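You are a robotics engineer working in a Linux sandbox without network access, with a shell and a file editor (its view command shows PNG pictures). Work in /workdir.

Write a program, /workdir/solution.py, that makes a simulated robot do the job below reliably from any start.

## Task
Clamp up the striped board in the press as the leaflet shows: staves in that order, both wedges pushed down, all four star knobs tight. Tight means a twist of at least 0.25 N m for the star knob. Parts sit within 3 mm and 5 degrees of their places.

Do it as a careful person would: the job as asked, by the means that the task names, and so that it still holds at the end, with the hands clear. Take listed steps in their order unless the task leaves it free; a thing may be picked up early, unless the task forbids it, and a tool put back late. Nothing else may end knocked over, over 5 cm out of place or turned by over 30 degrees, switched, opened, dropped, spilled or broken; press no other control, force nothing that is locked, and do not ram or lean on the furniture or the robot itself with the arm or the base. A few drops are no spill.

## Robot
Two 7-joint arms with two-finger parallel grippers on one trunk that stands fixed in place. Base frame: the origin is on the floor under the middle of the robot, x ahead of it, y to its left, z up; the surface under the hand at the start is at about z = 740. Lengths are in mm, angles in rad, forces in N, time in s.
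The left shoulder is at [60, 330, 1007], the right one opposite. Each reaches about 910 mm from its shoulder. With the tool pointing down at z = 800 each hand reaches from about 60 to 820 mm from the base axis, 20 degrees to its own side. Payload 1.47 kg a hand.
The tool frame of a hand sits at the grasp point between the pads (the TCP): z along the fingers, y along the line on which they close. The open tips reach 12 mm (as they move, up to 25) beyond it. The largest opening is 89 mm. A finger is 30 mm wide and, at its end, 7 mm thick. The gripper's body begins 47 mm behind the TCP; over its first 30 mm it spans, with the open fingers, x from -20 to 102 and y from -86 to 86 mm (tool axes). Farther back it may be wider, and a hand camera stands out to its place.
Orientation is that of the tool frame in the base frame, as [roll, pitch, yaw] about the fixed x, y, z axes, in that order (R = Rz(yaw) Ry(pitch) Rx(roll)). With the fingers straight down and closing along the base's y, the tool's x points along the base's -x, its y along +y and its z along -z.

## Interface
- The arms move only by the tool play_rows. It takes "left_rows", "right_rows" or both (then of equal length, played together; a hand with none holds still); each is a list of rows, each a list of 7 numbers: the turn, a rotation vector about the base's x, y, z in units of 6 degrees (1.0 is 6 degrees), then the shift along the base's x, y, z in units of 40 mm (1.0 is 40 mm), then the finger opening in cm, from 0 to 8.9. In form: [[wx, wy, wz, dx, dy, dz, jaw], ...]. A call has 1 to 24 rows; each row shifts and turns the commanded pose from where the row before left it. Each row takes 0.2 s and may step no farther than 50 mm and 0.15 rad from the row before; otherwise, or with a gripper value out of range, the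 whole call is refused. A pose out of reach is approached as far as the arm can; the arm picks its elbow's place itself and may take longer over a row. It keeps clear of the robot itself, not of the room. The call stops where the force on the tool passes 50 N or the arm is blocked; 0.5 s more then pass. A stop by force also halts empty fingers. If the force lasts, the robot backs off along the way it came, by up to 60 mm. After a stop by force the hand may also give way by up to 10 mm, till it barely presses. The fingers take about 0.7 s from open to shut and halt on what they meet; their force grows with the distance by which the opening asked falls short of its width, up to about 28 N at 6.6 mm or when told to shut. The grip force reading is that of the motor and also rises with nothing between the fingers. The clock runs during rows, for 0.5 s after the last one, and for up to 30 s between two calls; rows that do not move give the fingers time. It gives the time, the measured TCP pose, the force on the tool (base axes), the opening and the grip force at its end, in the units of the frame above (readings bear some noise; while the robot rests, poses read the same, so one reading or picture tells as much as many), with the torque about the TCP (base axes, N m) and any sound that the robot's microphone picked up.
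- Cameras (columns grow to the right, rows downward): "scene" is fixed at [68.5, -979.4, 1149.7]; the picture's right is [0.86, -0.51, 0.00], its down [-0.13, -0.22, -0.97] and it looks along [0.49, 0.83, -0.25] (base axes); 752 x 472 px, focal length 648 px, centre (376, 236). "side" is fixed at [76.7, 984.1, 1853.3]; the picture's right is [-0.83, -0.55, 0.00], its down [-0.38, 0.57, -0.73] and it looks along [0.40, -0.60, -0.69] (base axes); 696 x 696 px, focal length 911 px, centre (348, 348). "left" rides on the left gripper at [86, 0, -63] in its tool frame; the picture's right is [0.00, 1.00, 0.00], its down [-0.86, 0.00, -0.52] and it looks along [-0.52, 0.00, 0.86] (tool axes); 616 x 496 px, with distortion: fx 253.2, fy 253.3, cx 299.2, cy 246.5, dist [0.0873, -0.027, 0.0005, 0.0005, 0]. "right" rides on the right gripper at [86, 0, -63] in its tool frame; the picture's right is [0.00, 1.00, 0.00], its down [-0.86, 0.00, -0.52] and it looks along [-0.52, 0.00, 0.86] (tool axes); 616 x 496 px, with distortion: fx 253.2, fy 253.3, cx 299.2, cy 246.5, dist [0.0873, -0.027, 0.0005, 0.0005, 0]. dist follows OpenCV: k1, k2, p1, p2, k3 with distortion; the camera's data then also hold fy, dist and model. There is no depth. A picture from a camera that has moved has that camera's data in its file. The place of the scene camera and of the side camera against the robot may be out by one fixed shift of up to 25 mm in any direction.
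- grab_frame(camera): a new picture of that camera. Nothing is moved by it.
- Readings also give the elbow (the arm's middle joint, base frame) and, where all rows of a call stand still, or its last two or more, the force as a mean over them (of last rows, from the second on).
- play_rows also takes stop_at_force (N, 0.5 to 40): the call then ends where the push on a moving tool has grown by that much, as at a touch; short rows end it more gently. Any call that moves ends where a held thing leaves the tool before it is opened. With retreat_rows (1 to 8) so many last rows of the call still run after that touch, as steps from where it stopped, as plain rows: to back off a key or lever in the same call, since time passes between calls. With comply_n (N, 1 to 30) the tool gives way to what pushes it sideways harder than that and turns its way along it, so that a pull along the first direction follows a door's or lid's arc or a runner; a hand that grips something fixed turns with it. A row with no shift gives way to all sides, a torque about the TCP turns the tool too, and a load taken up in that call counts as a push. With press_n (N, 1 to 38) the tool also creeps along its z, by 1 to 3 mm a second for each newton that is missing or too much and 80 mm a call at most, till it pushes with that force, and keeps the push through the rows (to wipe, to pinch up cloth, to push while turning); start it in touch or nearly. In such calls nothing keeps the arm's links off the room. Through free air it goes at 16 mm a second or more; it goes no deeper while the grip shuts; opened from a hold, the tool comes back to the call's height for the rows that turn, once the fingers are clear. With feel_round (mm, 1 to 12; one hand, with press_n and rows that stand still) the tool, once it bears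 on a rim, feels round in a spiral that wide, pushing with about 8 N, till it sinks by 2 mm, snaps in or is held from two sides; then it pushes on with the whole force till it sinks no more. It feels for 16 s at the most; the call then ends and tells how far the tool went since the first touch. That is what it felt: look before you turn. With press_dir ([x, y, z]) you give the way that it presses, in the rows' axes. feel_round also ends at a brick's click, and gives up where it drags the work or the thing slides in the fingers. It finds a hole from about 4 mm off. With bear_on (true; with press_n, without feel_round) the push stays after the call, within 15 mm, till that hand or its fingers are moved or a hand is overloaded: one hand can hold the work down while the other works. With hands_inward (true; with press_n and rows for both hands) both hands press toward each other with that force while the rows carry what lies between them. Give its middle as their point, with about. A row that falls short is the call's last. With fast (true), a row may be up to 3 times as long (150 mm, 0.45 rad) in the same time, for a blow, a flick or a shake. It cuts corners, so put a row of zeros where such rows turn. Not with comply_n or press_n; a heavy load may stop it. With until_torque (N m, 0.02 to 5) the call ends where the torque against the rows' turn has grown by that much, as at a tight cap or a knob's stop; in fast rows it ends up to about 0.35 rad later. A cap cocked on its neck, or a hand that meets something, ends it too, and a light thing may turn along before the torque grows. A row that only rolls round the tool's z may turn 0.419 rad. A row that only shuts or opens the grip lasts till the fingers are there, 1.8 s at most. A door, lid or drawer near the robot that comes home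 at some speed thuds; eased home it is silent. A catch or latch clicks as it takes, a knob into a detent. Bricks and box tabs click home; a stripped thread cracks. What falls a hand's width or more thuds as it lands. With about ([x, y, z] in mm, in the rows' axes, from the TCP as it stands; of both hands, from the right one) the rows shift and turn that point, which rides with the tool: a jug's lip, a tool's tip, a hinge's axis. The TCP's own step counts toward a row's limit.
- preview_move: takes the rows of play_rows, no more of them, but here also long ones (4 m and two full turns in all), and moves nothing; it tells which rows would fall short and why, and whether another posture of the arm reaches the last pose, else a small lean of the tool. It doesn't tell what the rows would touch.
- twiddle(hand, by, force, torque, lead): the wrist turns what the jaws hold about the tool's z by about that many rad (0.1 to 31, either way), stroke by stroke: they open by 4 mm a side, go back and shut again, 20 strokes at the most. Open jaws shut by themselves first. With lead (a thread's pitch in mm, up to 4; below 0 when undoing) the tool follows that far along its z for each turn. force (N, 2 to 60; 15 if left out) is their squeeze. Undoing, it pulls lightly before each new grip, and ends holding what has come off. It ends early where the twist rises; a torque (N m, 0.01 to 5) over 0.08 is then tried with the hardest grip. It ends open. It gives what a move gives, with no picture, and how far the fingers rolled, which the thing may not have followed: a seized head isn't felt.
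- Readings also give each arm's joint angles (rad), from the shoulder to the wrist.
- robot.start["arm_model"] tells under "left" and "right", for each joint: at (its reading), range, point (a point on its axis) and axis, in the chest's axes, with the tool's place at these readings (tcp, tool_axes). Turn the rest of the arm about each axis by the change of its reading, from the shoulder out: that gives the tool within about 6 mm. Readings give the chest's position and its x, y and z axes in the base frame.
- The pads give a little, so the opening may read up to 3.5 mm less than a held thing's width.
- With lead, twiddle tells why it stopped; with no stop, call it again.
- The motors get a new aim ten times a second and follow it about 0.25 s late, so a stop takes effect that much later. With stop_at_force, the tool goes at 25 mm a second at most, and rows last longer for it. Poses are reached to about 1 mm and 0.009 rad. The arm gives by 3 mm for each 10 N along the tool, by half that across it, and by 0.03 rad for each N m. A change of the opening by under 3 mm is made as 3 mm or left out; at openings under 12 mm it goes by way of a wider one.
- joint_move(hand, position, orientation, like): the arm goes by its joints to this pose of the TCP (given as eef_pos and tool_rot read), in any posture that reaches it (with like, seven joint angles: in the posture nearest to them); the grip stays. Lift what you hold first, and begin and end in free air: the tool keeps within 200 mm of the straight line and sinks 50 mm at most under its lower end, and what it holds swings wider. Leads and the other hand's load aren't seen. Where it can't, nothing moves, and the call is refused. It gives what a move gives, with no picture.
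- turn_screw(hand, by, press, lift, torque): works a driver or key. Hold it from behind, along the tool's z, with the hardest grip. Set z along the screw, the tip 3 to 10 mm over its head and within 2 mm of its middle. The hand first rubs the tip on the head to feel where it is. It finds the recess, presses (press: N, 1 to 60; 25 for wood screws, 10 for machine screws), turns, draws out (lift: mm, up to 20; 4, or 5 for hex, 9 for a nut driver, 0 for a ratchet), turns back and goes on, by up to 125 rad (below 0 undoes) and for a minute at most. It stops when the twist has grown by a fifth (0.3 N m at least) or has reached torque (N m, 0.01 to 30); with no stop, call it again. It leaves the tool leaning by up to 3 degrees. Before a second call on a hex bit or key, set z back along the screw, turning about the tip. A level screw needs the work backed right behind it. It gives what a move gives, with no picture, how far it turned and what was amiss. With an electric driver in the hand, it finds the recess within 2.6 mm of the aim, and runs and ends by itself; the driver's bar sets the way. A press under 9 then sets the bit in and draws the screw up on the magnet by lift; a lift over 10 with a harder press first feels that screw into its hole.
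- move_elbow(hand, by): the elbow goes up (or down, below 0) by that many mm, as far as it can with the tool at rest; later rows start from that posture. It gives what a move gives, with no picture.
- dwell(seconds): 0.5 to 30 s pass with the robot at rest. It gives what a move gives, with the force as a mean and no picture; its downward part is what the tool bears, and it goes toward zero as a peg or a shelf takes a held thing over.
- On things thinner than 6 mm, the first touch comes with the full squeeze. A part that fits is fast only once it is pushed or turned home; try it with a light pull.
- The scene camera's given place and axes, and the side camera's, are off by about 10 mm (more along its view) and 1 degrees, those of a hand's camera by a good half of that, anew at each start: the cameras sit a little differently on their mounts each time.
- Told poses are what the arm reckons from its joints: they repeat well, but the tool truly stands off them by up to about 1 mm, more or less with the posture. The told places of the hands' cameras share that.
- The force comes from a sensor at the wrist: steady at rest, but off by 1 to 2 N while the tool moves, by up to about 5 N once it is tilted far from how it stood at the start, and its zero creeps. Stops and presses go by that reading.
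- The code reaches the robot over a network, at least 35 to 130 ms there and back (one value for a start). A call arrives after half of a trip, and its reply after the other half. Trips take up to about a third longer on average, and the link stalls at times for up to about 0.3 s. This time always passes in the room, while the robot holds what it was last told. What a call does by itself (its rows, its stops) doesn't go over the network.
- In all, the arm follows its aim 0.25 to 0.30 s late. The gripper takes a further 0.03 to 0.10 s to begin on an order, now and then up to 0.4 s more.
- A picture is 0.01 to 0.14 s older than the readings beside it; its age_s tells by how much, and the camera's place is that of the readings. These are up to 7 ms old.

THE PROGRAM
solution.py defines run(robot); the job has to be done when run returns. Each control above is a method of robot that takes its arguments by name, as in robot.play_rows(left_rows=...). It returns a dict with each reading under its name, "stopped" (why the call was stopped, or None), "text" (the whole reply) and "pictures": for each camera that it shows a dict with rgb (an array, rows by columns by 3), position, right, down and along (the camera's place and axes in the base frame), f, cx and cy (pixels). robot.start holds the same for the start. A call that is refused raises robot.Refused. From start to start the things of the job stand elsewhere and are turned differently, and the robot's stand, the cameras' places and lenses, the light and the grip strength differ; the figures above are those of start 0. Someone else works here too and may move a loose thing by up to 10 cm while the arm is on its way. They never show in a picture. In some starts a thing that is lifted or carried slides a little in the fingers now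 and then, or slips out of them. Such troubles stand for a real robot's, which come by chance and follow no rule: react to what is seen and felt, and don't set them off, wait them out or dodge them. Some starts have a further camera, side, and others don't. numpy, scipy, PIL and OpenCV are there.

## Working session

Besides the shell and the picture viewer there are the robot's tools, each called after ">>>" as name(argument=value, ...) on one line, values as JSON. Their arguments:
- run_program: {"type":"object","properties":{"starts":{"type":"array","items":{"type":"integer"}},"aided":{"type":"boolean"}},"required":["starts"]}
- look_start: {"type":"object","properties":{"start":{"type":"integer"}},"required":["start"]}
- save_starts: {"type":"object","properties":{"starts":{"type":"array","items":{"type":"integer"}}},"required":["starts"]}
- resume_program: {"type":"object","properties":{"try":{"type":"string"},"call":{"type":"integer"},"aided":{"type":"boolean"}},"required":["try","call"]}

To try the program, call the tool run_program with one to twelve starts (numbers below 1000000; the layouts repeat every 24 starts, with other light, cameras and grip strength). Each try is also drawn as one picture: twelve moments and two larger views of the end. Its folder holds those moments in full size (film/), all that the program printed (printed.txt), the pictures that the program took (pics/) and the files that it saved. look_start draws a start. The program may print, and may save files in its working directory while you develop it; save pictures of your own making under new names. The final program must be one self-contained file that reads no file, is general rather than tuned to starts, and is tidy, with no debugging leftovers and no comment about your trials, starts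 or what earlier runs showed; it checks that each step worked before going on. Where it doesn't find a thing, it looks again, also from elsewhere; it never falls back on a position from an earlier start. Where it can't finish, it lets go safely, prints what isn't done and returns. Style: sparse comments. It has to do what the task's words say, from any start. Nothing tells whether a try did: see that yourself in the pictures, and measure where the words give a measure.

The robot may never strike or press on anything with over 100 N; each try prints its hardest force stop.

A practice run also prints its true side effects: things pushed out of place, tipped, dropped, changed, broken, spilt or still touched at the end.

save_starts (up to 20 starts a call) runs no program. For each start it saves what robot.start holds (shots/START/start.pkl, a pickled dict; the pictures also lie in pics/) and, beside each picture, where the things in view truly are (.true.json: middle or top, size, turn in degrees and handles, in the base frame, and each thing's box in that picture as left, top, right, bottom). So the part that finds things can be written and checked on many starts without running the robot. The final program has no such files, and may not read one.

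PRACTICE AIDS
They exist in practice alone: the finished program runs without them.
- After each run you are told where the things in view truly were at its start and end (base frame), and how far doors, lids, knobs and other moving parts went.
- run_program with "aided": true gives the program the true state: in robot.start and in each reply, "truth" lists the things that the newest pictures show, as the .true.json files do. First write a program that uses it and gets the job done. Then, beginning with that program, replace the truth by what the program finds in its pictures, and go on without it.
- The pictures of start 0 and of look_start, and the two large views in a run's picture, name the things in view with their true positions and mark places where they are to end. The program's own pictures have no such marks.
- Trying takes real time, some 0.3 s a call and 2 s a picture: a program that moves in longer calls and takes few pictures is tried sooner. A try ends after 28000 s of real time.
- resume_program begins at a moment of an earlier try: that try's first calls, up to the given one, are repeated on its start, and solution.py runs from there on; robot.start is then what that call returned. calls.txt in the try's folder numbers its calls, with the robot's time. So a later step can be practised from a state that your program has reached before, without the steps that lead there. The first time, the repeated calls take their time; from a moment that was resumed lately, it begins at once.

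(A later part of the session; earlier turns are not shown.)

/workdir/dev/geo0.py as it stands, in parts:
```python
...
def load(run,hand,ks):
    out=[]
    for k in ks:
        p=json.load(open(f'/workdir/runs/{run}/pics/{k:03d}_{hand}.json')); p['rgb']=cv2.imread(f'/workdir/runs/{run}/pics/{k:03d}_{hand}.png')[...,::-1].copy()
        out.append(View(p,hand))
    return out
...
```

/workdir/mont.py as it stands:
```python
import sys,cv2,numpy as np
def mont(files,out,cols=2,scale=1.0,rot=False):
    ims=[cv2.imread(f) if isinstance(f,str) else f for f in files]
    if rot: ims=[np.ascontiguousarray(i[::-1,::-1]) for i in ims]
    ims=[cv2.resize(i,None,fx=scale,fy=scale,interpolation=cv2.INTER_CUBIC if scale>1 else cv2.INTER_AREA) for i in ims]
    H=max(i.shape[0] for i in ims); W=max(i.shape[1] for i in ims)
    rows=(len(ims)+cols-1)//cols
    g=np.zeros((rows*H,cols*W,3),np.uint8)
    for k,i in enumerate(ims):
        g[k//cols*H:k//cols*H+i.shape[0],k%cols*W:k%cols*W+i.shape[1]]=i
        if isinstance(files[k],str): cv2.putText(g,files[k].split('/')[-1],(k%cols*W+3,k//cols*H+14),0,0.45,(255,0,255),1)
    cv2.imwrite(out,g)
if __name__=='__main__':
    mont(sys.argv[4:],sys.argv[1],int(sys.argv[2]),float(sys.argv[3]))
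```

View /workdir/tmp/a.png

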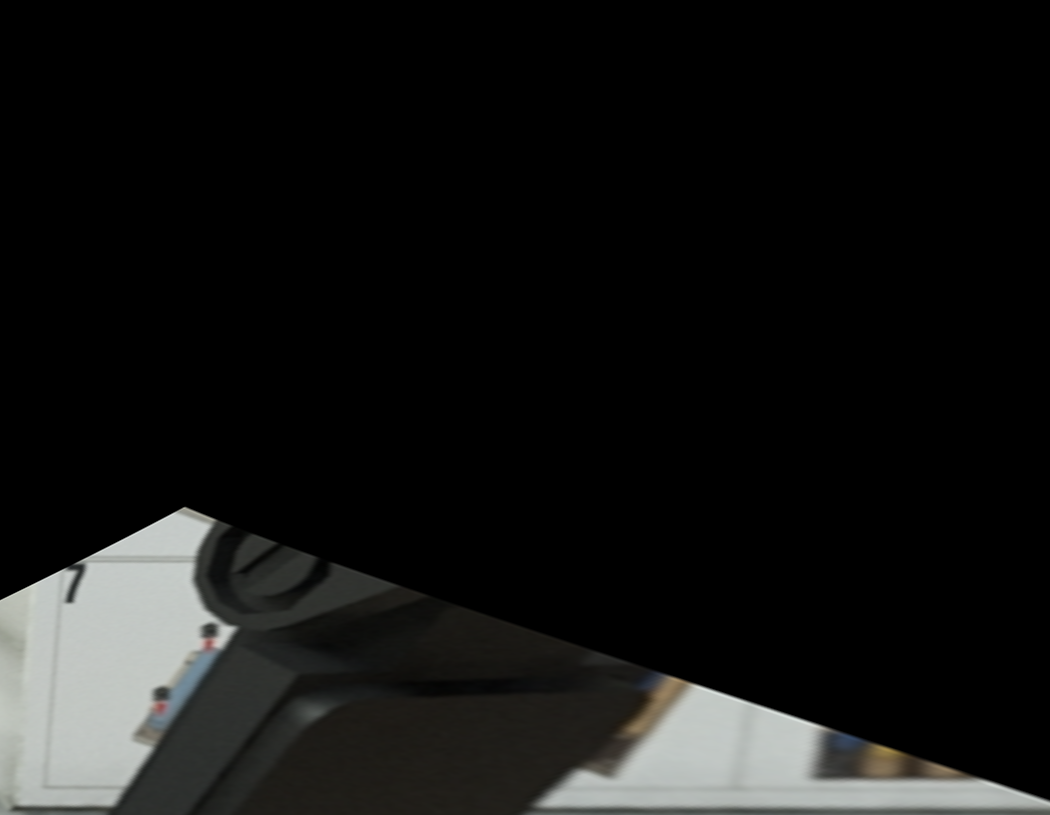

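```bash
cd /workdir; for d in runs/003* runs/004* runs/005* runs/006* runs/007_start0 runs/008_start30; do echo $d; ls $d | tr '\n' ' ' | cut -c1-300; echo; ls $d/pics | tr '\n' ' ' | cut -c1-400; echo; done
```

```text
runs/003_start2
calls.txt film film.png pics pics.pkl printed.txt solution.py 

000_left.json 000_left.png 000_right.json 000_right.png 000_scene.json 000_scene.png 000_side.json 000_side.png 002_left.json 002_left.png 004_left.json 004_left.png 006_left.json 006_left.png 009_left.json 009_left.png 011_left.json 011_left.png 014_left.json 014_left.png 016_left.json 016_left.png 018_left.json 018_left.png 020_left.json 020_left.png 023_left.json 023_left.png 025_left.json 025_

runs/004_start2
calls.txt film film.png pics printed.txt solution.py 

000_left.json 000_left.png 000_right.json 000_right.png 000_scene.json 000_scene.png 000_side.json 000_side.png 003_right.json 003_right.png 

runs/005_start2
calls.txt film film.png pics pics.pkl printed.txt solution.py 

000_left.json 000_left.png 000_right.json 000_right.png 000_scene.json 000_scene.png 000_side.json 000_side.png 003_right.json 003_right.png 006_right.json 006_right.png 008_right.json 008_right.png 010_right.json 010_right.png 013_right.json 013_right.png 015_right.json 015_right.png 017_right.json 017_right.png 020_right.json 020_right.png 022_right.json 022_right.png 025_right.json 025_right.pn

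runs/006_start2
calls.txt film film.png pics printed.txt solution.py 

000_left.json 000_left.png 000_right.json 000_right.png 000_scene.json 000_scene.png 000_side.json 000_side.png 006_right.json 006_right.png 011_right.json 011_right.png 015_right.json 015_right.png 018_right.json 018_right.png 020_right.json 020_right.png 024_right.json 024_right.png 027_right.json 027_right.png 030_right.json 030_right.png 032_right.json 032_right.png 034_right.json 034_right.pn

runs/007_start0
calls.txt film film.png meta.pkl pics printed.txt solution.py 

000_left.json 000_left.png 000_right.json 000_right.png 000_scene.json 000_scene.png 000_side.json 000_side.png 003_right.json 003_right.png 006_left.json 006_left.png 008_left.json 008_left.png 011_left.json 011_left.png 013_left.json 013_left.png 016_left.json 016_left.png 019_right.json 019_right.png 022_right.json 022_right.png 024_right.json 024_right.png 027_right.json 027_right.png 

runs/008_start30
calls.txt film film.png meta.pkl pics printed.txt solution.py world.pkl 

000_left.json 000_left.png 000_right.json 000_right.png 000_scene.json 000_scene.png 000_side.json 000_side.png 005_right.json 005_right.png 010_left.json 010_left.png 014_left.json 014_left.png 018_left.json 018_left.png 021_left.json 021_left.png 026_left.json 026_left.png 031_right.json 031_right.png 035_right.json 035_right.png 038_right.json 038_right.png 042_right.json 042_right.png 
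```

```bash
cd /workdir; python - <<'E'
import glob,json,numpy as np
from mont import mont
c=[]
for f in glob.glob('runs/00[35]_start2/pics/*.json')+glob.glob('runs/006_start2/pics/*.json'):
    if 'true' in f: continue
    d=json.load(open(f)); 
    if d['along'][0]>0.6 and 'scene' not in f: c.append((d['position'][0],f,np.round(d['position']),np.round(d['along'],2)))
c.sort(key=lambda a:-a[0])
for a in c[:12]: print(a[1:])
mont([a[1].replace('.json','.png') for a in c[:6]],'tmp/a.png',3,1.0)
E
```

```text
('runs/003_start2/pics/011_left.json', array([ 664.,   92., 1001.]), array([ 0.66,  0.  , -0.75]))
('runs/003_start2/pics/009_left.json', array([645., 140., 948.]), array([ 0.66,  0.  , -0.75]))
('runs/003_start2/pics/006_left.json', array([643.,  50., 947.]), array([ 0.66, -0.  , -0.75]))
('runs/003_start2/pics/004_left.json', array([628.,  -1., 984.]), array([ 0.66, -0.  , -0.75]))
('runs/003_start2/pics/002_left.json', array([ 603.,   51., 1047.]), array([ 0.66,  0.  , -0.75]))
```

View /workdir/tmp/a.png

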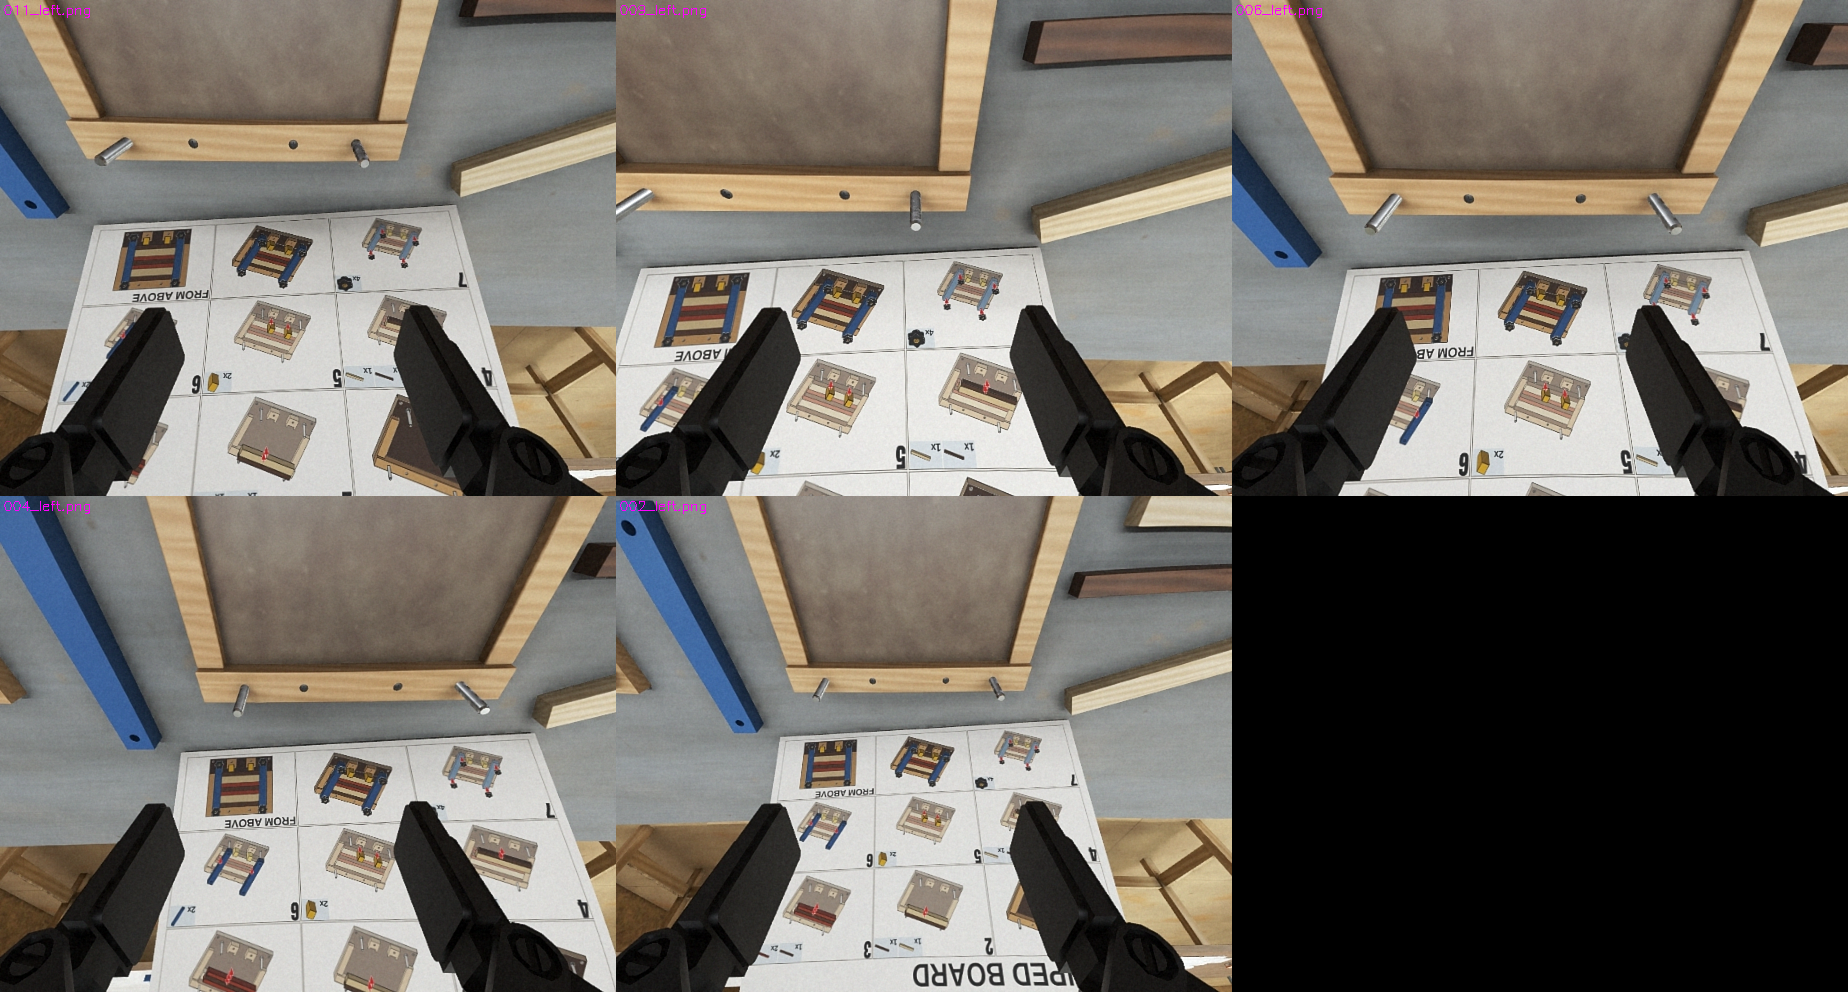

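View /workdir/tmp/plans0.png

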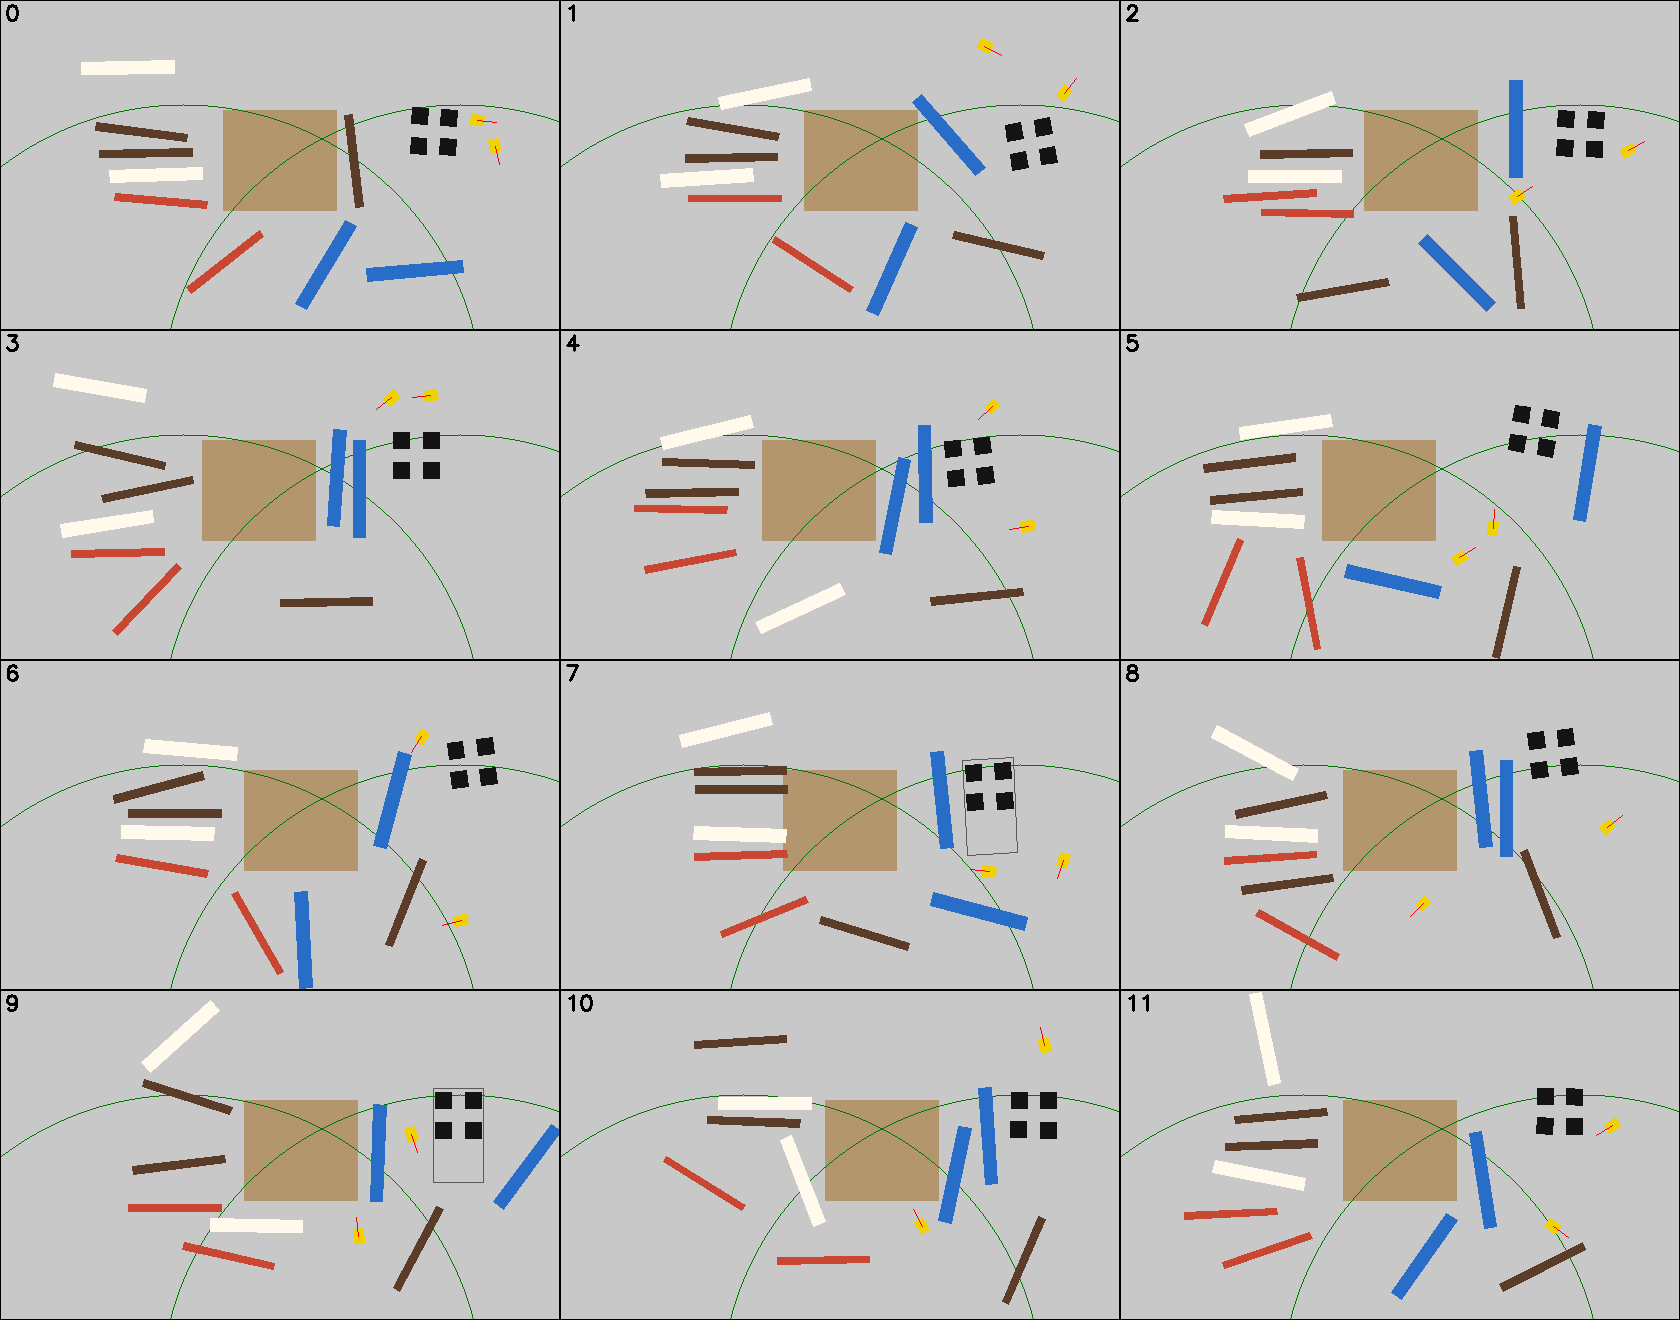

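```bash
cd /workdir; cat dev/t_plan.py; cat dev/off.py
```

```text
from off import *
from harness import *
import e_job as M
class Fake:
    start=pickle.load(open('/workdir/shots/0/start.pkl','rb'))
H.M=M; H.f=sys.stdout
for run in sorted(glob.glob('/workdir/runs/008_*')):
    job=M.Job(Fake); K={k.name:k for k in [*M.STOCK,M.HOLDER,M.PRESS,M.LEAFLET]}
    job.things=[M.Thing(K[n],p) for n,p in pickle.load(open(run+'/world.pkl','rb'))]; job.press=job.things[0]; job.table=(GRID_X>220)&(abs(GRID_Y-job.press.at[1])<620); print(run)
    def do(kind,goals,place):
        t0=time.time(); p=job.choose(job.spare(kind),goals) if job.spare(kind) else None
        if p: job.active=p.arm; t=p.thing; print('  ',kind.name,p.arm.side,p.final,'%.1f'%p.cost,fmt(p.tool),p.opening,'' if p.final else fmt(p.goals[0][0]),'%.1fs'%(time.time()-t0))
        else:
            print('  ',kind.name,'NONE',[t.at for t in job.spare(kind)])
            if not job.spare(kind): return
            t=job.spare(kind)[0]
        t.pose=place; t.loose=False; return t
    for n in M.ORDER:
        kind=M.STAVES[n]; w=2*kind.half[1]
        goals=[(job.in_press(-job.packed-g-w/2,0,29,pi/2),g/40) for g in (11,13,18,28,40,55,70,85) if job.packed+g+w<159.5]
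        do(kind,goals,job.in_press(-job.packed-w/2,0,29,pi/2)); job.packed+=w
    for s in M.SLOTS: P=job.in_press(-162,s,43); do(M.WEDGE,[(P,0)],P)
    for s in M.BAR_Y: P=job.in_press(-83,s,51); do(M.BAR,[(P,0)],P)
    for x,y in ((-181,-95),(15,-95),(-181,95),(15,95)):
        P=job.in_press(x,y,88); t=do(M.KNOB,[(P,0)],job.in_press(x,y,74))
        if t: a,T=job.arc(t); print('      arc',a.side,len(T)*5,fmt(T[0]))
import sys,glob,pickle,re,time,json; sys.path[:0]=['/workdir/src','/workdir']
from b_vis import *
import b_vis
from mont import mont
np.set_printoptions(precision=2,suppress=True,linewidth=200)
def survey(run):
    m=pickle.load(open(f'/workdir/runs/{run}/meta.pkl','rb')); f=sorted(p for p in glob.glob(f'/workdir/runs/{run}/pics/*.png') if '/000_' not in p)
    eyes={'left':Eye(),'right':Eye()}; V=[]; th={}
    for e,p in zip(m,f):
        e['pic']['rgb']=cv2.imread(p)[...,::-1].copy(); h=e['hand']; v=View(e['pic'],eyes[h],frame(Rotation.from_euler('xyz',e['r'][h+'_tool_rot']).as_matrix(),e['r'][h+'_eef_pos']),e['r'][h+'_finger_gap']); v.hand=h; v.rgb=e['pic']['rgb']
        v.rep=frame(Rotation.from_euler('xyz',e['r'][h+'_tool_rot']).as_matrix(),e['r'][h+'_eef_pos']); V.append(v)
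        for t in e['truth'] or []: th[(t['name'],tuple(t['centre']))]=t
    return V,list(th.values())
def draw(view,things,scale=2,others=()):
    rgb=getattr(view,'rgb',None); rgb=view.image.astype(np.uint8) if rgb is None else rgb
    im=rgb[...,::-1].copy(); im[view.free==0]=im[view.free==0]*0.6+np.array([0,60,0])
    im=cv2.resize(im,None,fx=scale,fy=scale,interpolation=cv2.INTER_CUBIC)
    for t in things:
        X,uv,tan,w=edge_points(t.kind.shape,view,inv(view.pose)@t.pose,[o for o in things if o is not t])
        for p in uv: cv2.circle(im,(int(round(((p[0]+.5)*scale-.5)*16)),int(round(((p[1]+.5)*scale-.5)*16))),12,(255,0,255),-1,cv2.LINE_AA,4)
    return im
def xyz(T): return np.r_[T[:3,3],np.degrees(logv(T[:3,:3]))]
```

View /workdir/tmp/plans1.png

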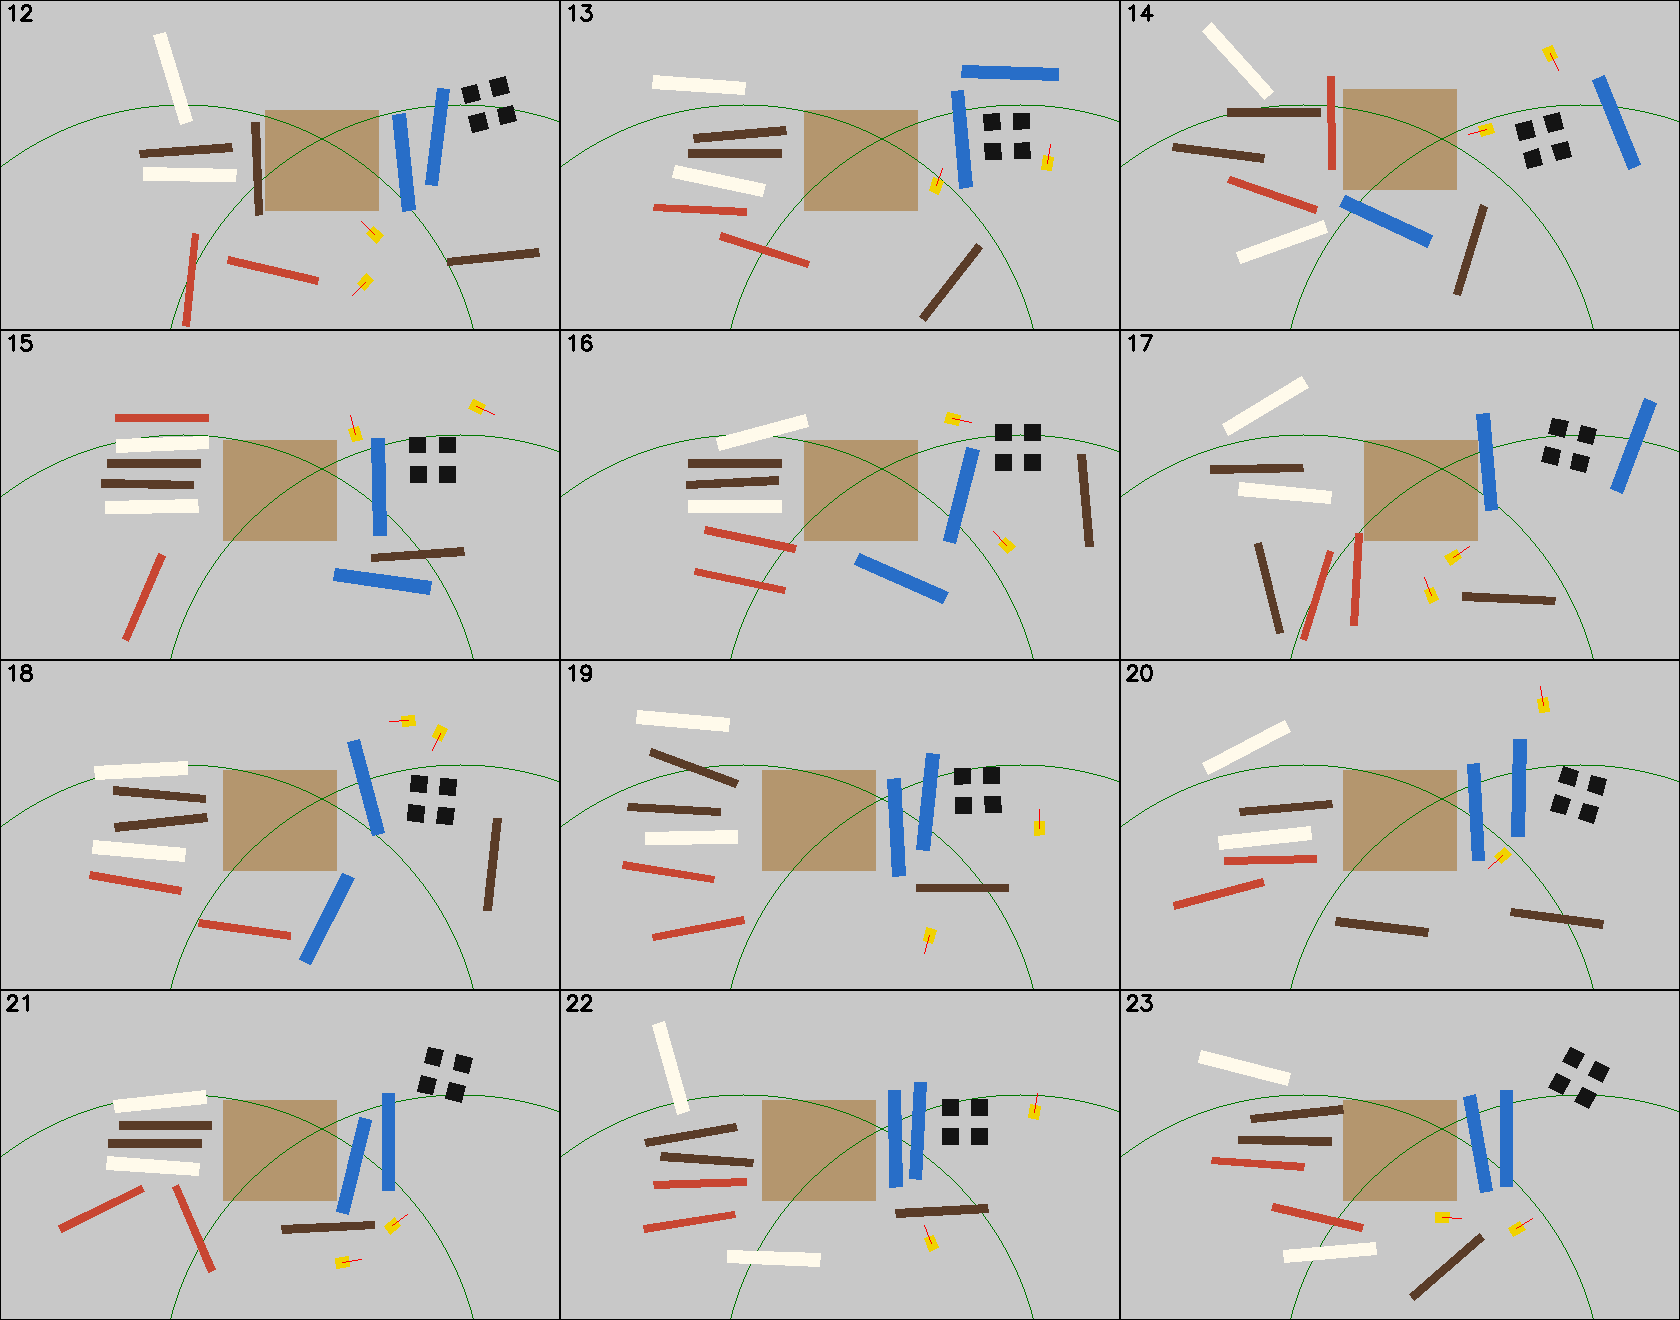

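```bash
cd /workdir; cat dev/plans.py; ls shots | wc -l; ls shots | tr '\n' ' '
```

```text
import json,glob,numpy as np,cv2,sys,pickle
sys.path.insert(0,'/workdir'); from mont import mont
PY={**{k:0 for k in (10,12)},**{k:50 for k in (1,2,6,9,13,16,17)},**{k:100 for k in (0,8,11,14,15,18,20,21,23,7)},**{k:150 for k in (3,4,5,19,22)}}
def things(s):
    th={}
    for f in glob.glob(f'/workdir/shots/{s}/pics/*.true.json'):
        for t in json.load(open(f))['things']: th[(t['name'],tuple(t['centre']))]=t
    return list(th.values())
if __name__=='__main__':
  ims=[]
  for s in range(24):
    im=np.full((330,560,3),200,np.uint8); sc=0.42
    pt=lambda x,y:(int(280-(y-100)*sc),int(325-(x-250)*sc))
    px=780 if s==14 else 730; py=PY[s]
    cv2.rectangle(im,pt(px-208,py-135),pt(px+30,py+135),(110,150,180),-1)
    for sh in (330,-330): cv2.circle(im,pt(60,sh),int(715*sc),(0,120,0),1)
    for t in things(s):
        c=t['centre']; a=np.radians(t['yaw']); R=np.array([[np.cos(a),-np.sin(a)],[np.sin(a),np.cos(a)]]); q=np.array([[-1,-1],[1,-1],[1,1],[-1,1]])*np.array(t['size'][:2])/2@R.T+c[:2]
        n=t['name']; col={'wal':(40,60,90),'ash':(235,250,255),'pad':(50,70,200),'blu':(200,110,40),'yel':(0,210,240),'sta':(20,20,20)}.get(n[:3])
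        P=np.array([pt(*p) for p in q])
        if col and abs(c[1])<760: cv2.fillPoly(im,[P],col)
        else: cv2.polylines(im,[P],True,(90,90,90))
        if n[:3]=='yel': cv2.line(im,pt(*c[:2]),pt(*(c[:2]+R[:,1]*45)),(0,0,255),1)
    cv2.putText(im,str(s),(5,20),0,0.7,(0,0,0),2); cv2.rectangle(im,(0,0),(559,329),(0,0,0))
    ims.append(im)
  mont(ims[:12],'/workdir/tmp/plans0.png',3); mont(ims[12:],'/workdir/tmp/plans1.png',3)
  print(sorted(set(t['name'] for s in range(24) for t in things(s) if abs(t['centre'][1])<700)))
24
0 1 10 11 12 13 14 15 16 17 18 19 2 20 21 22 23 3 4 5 6 7 8 9 
```

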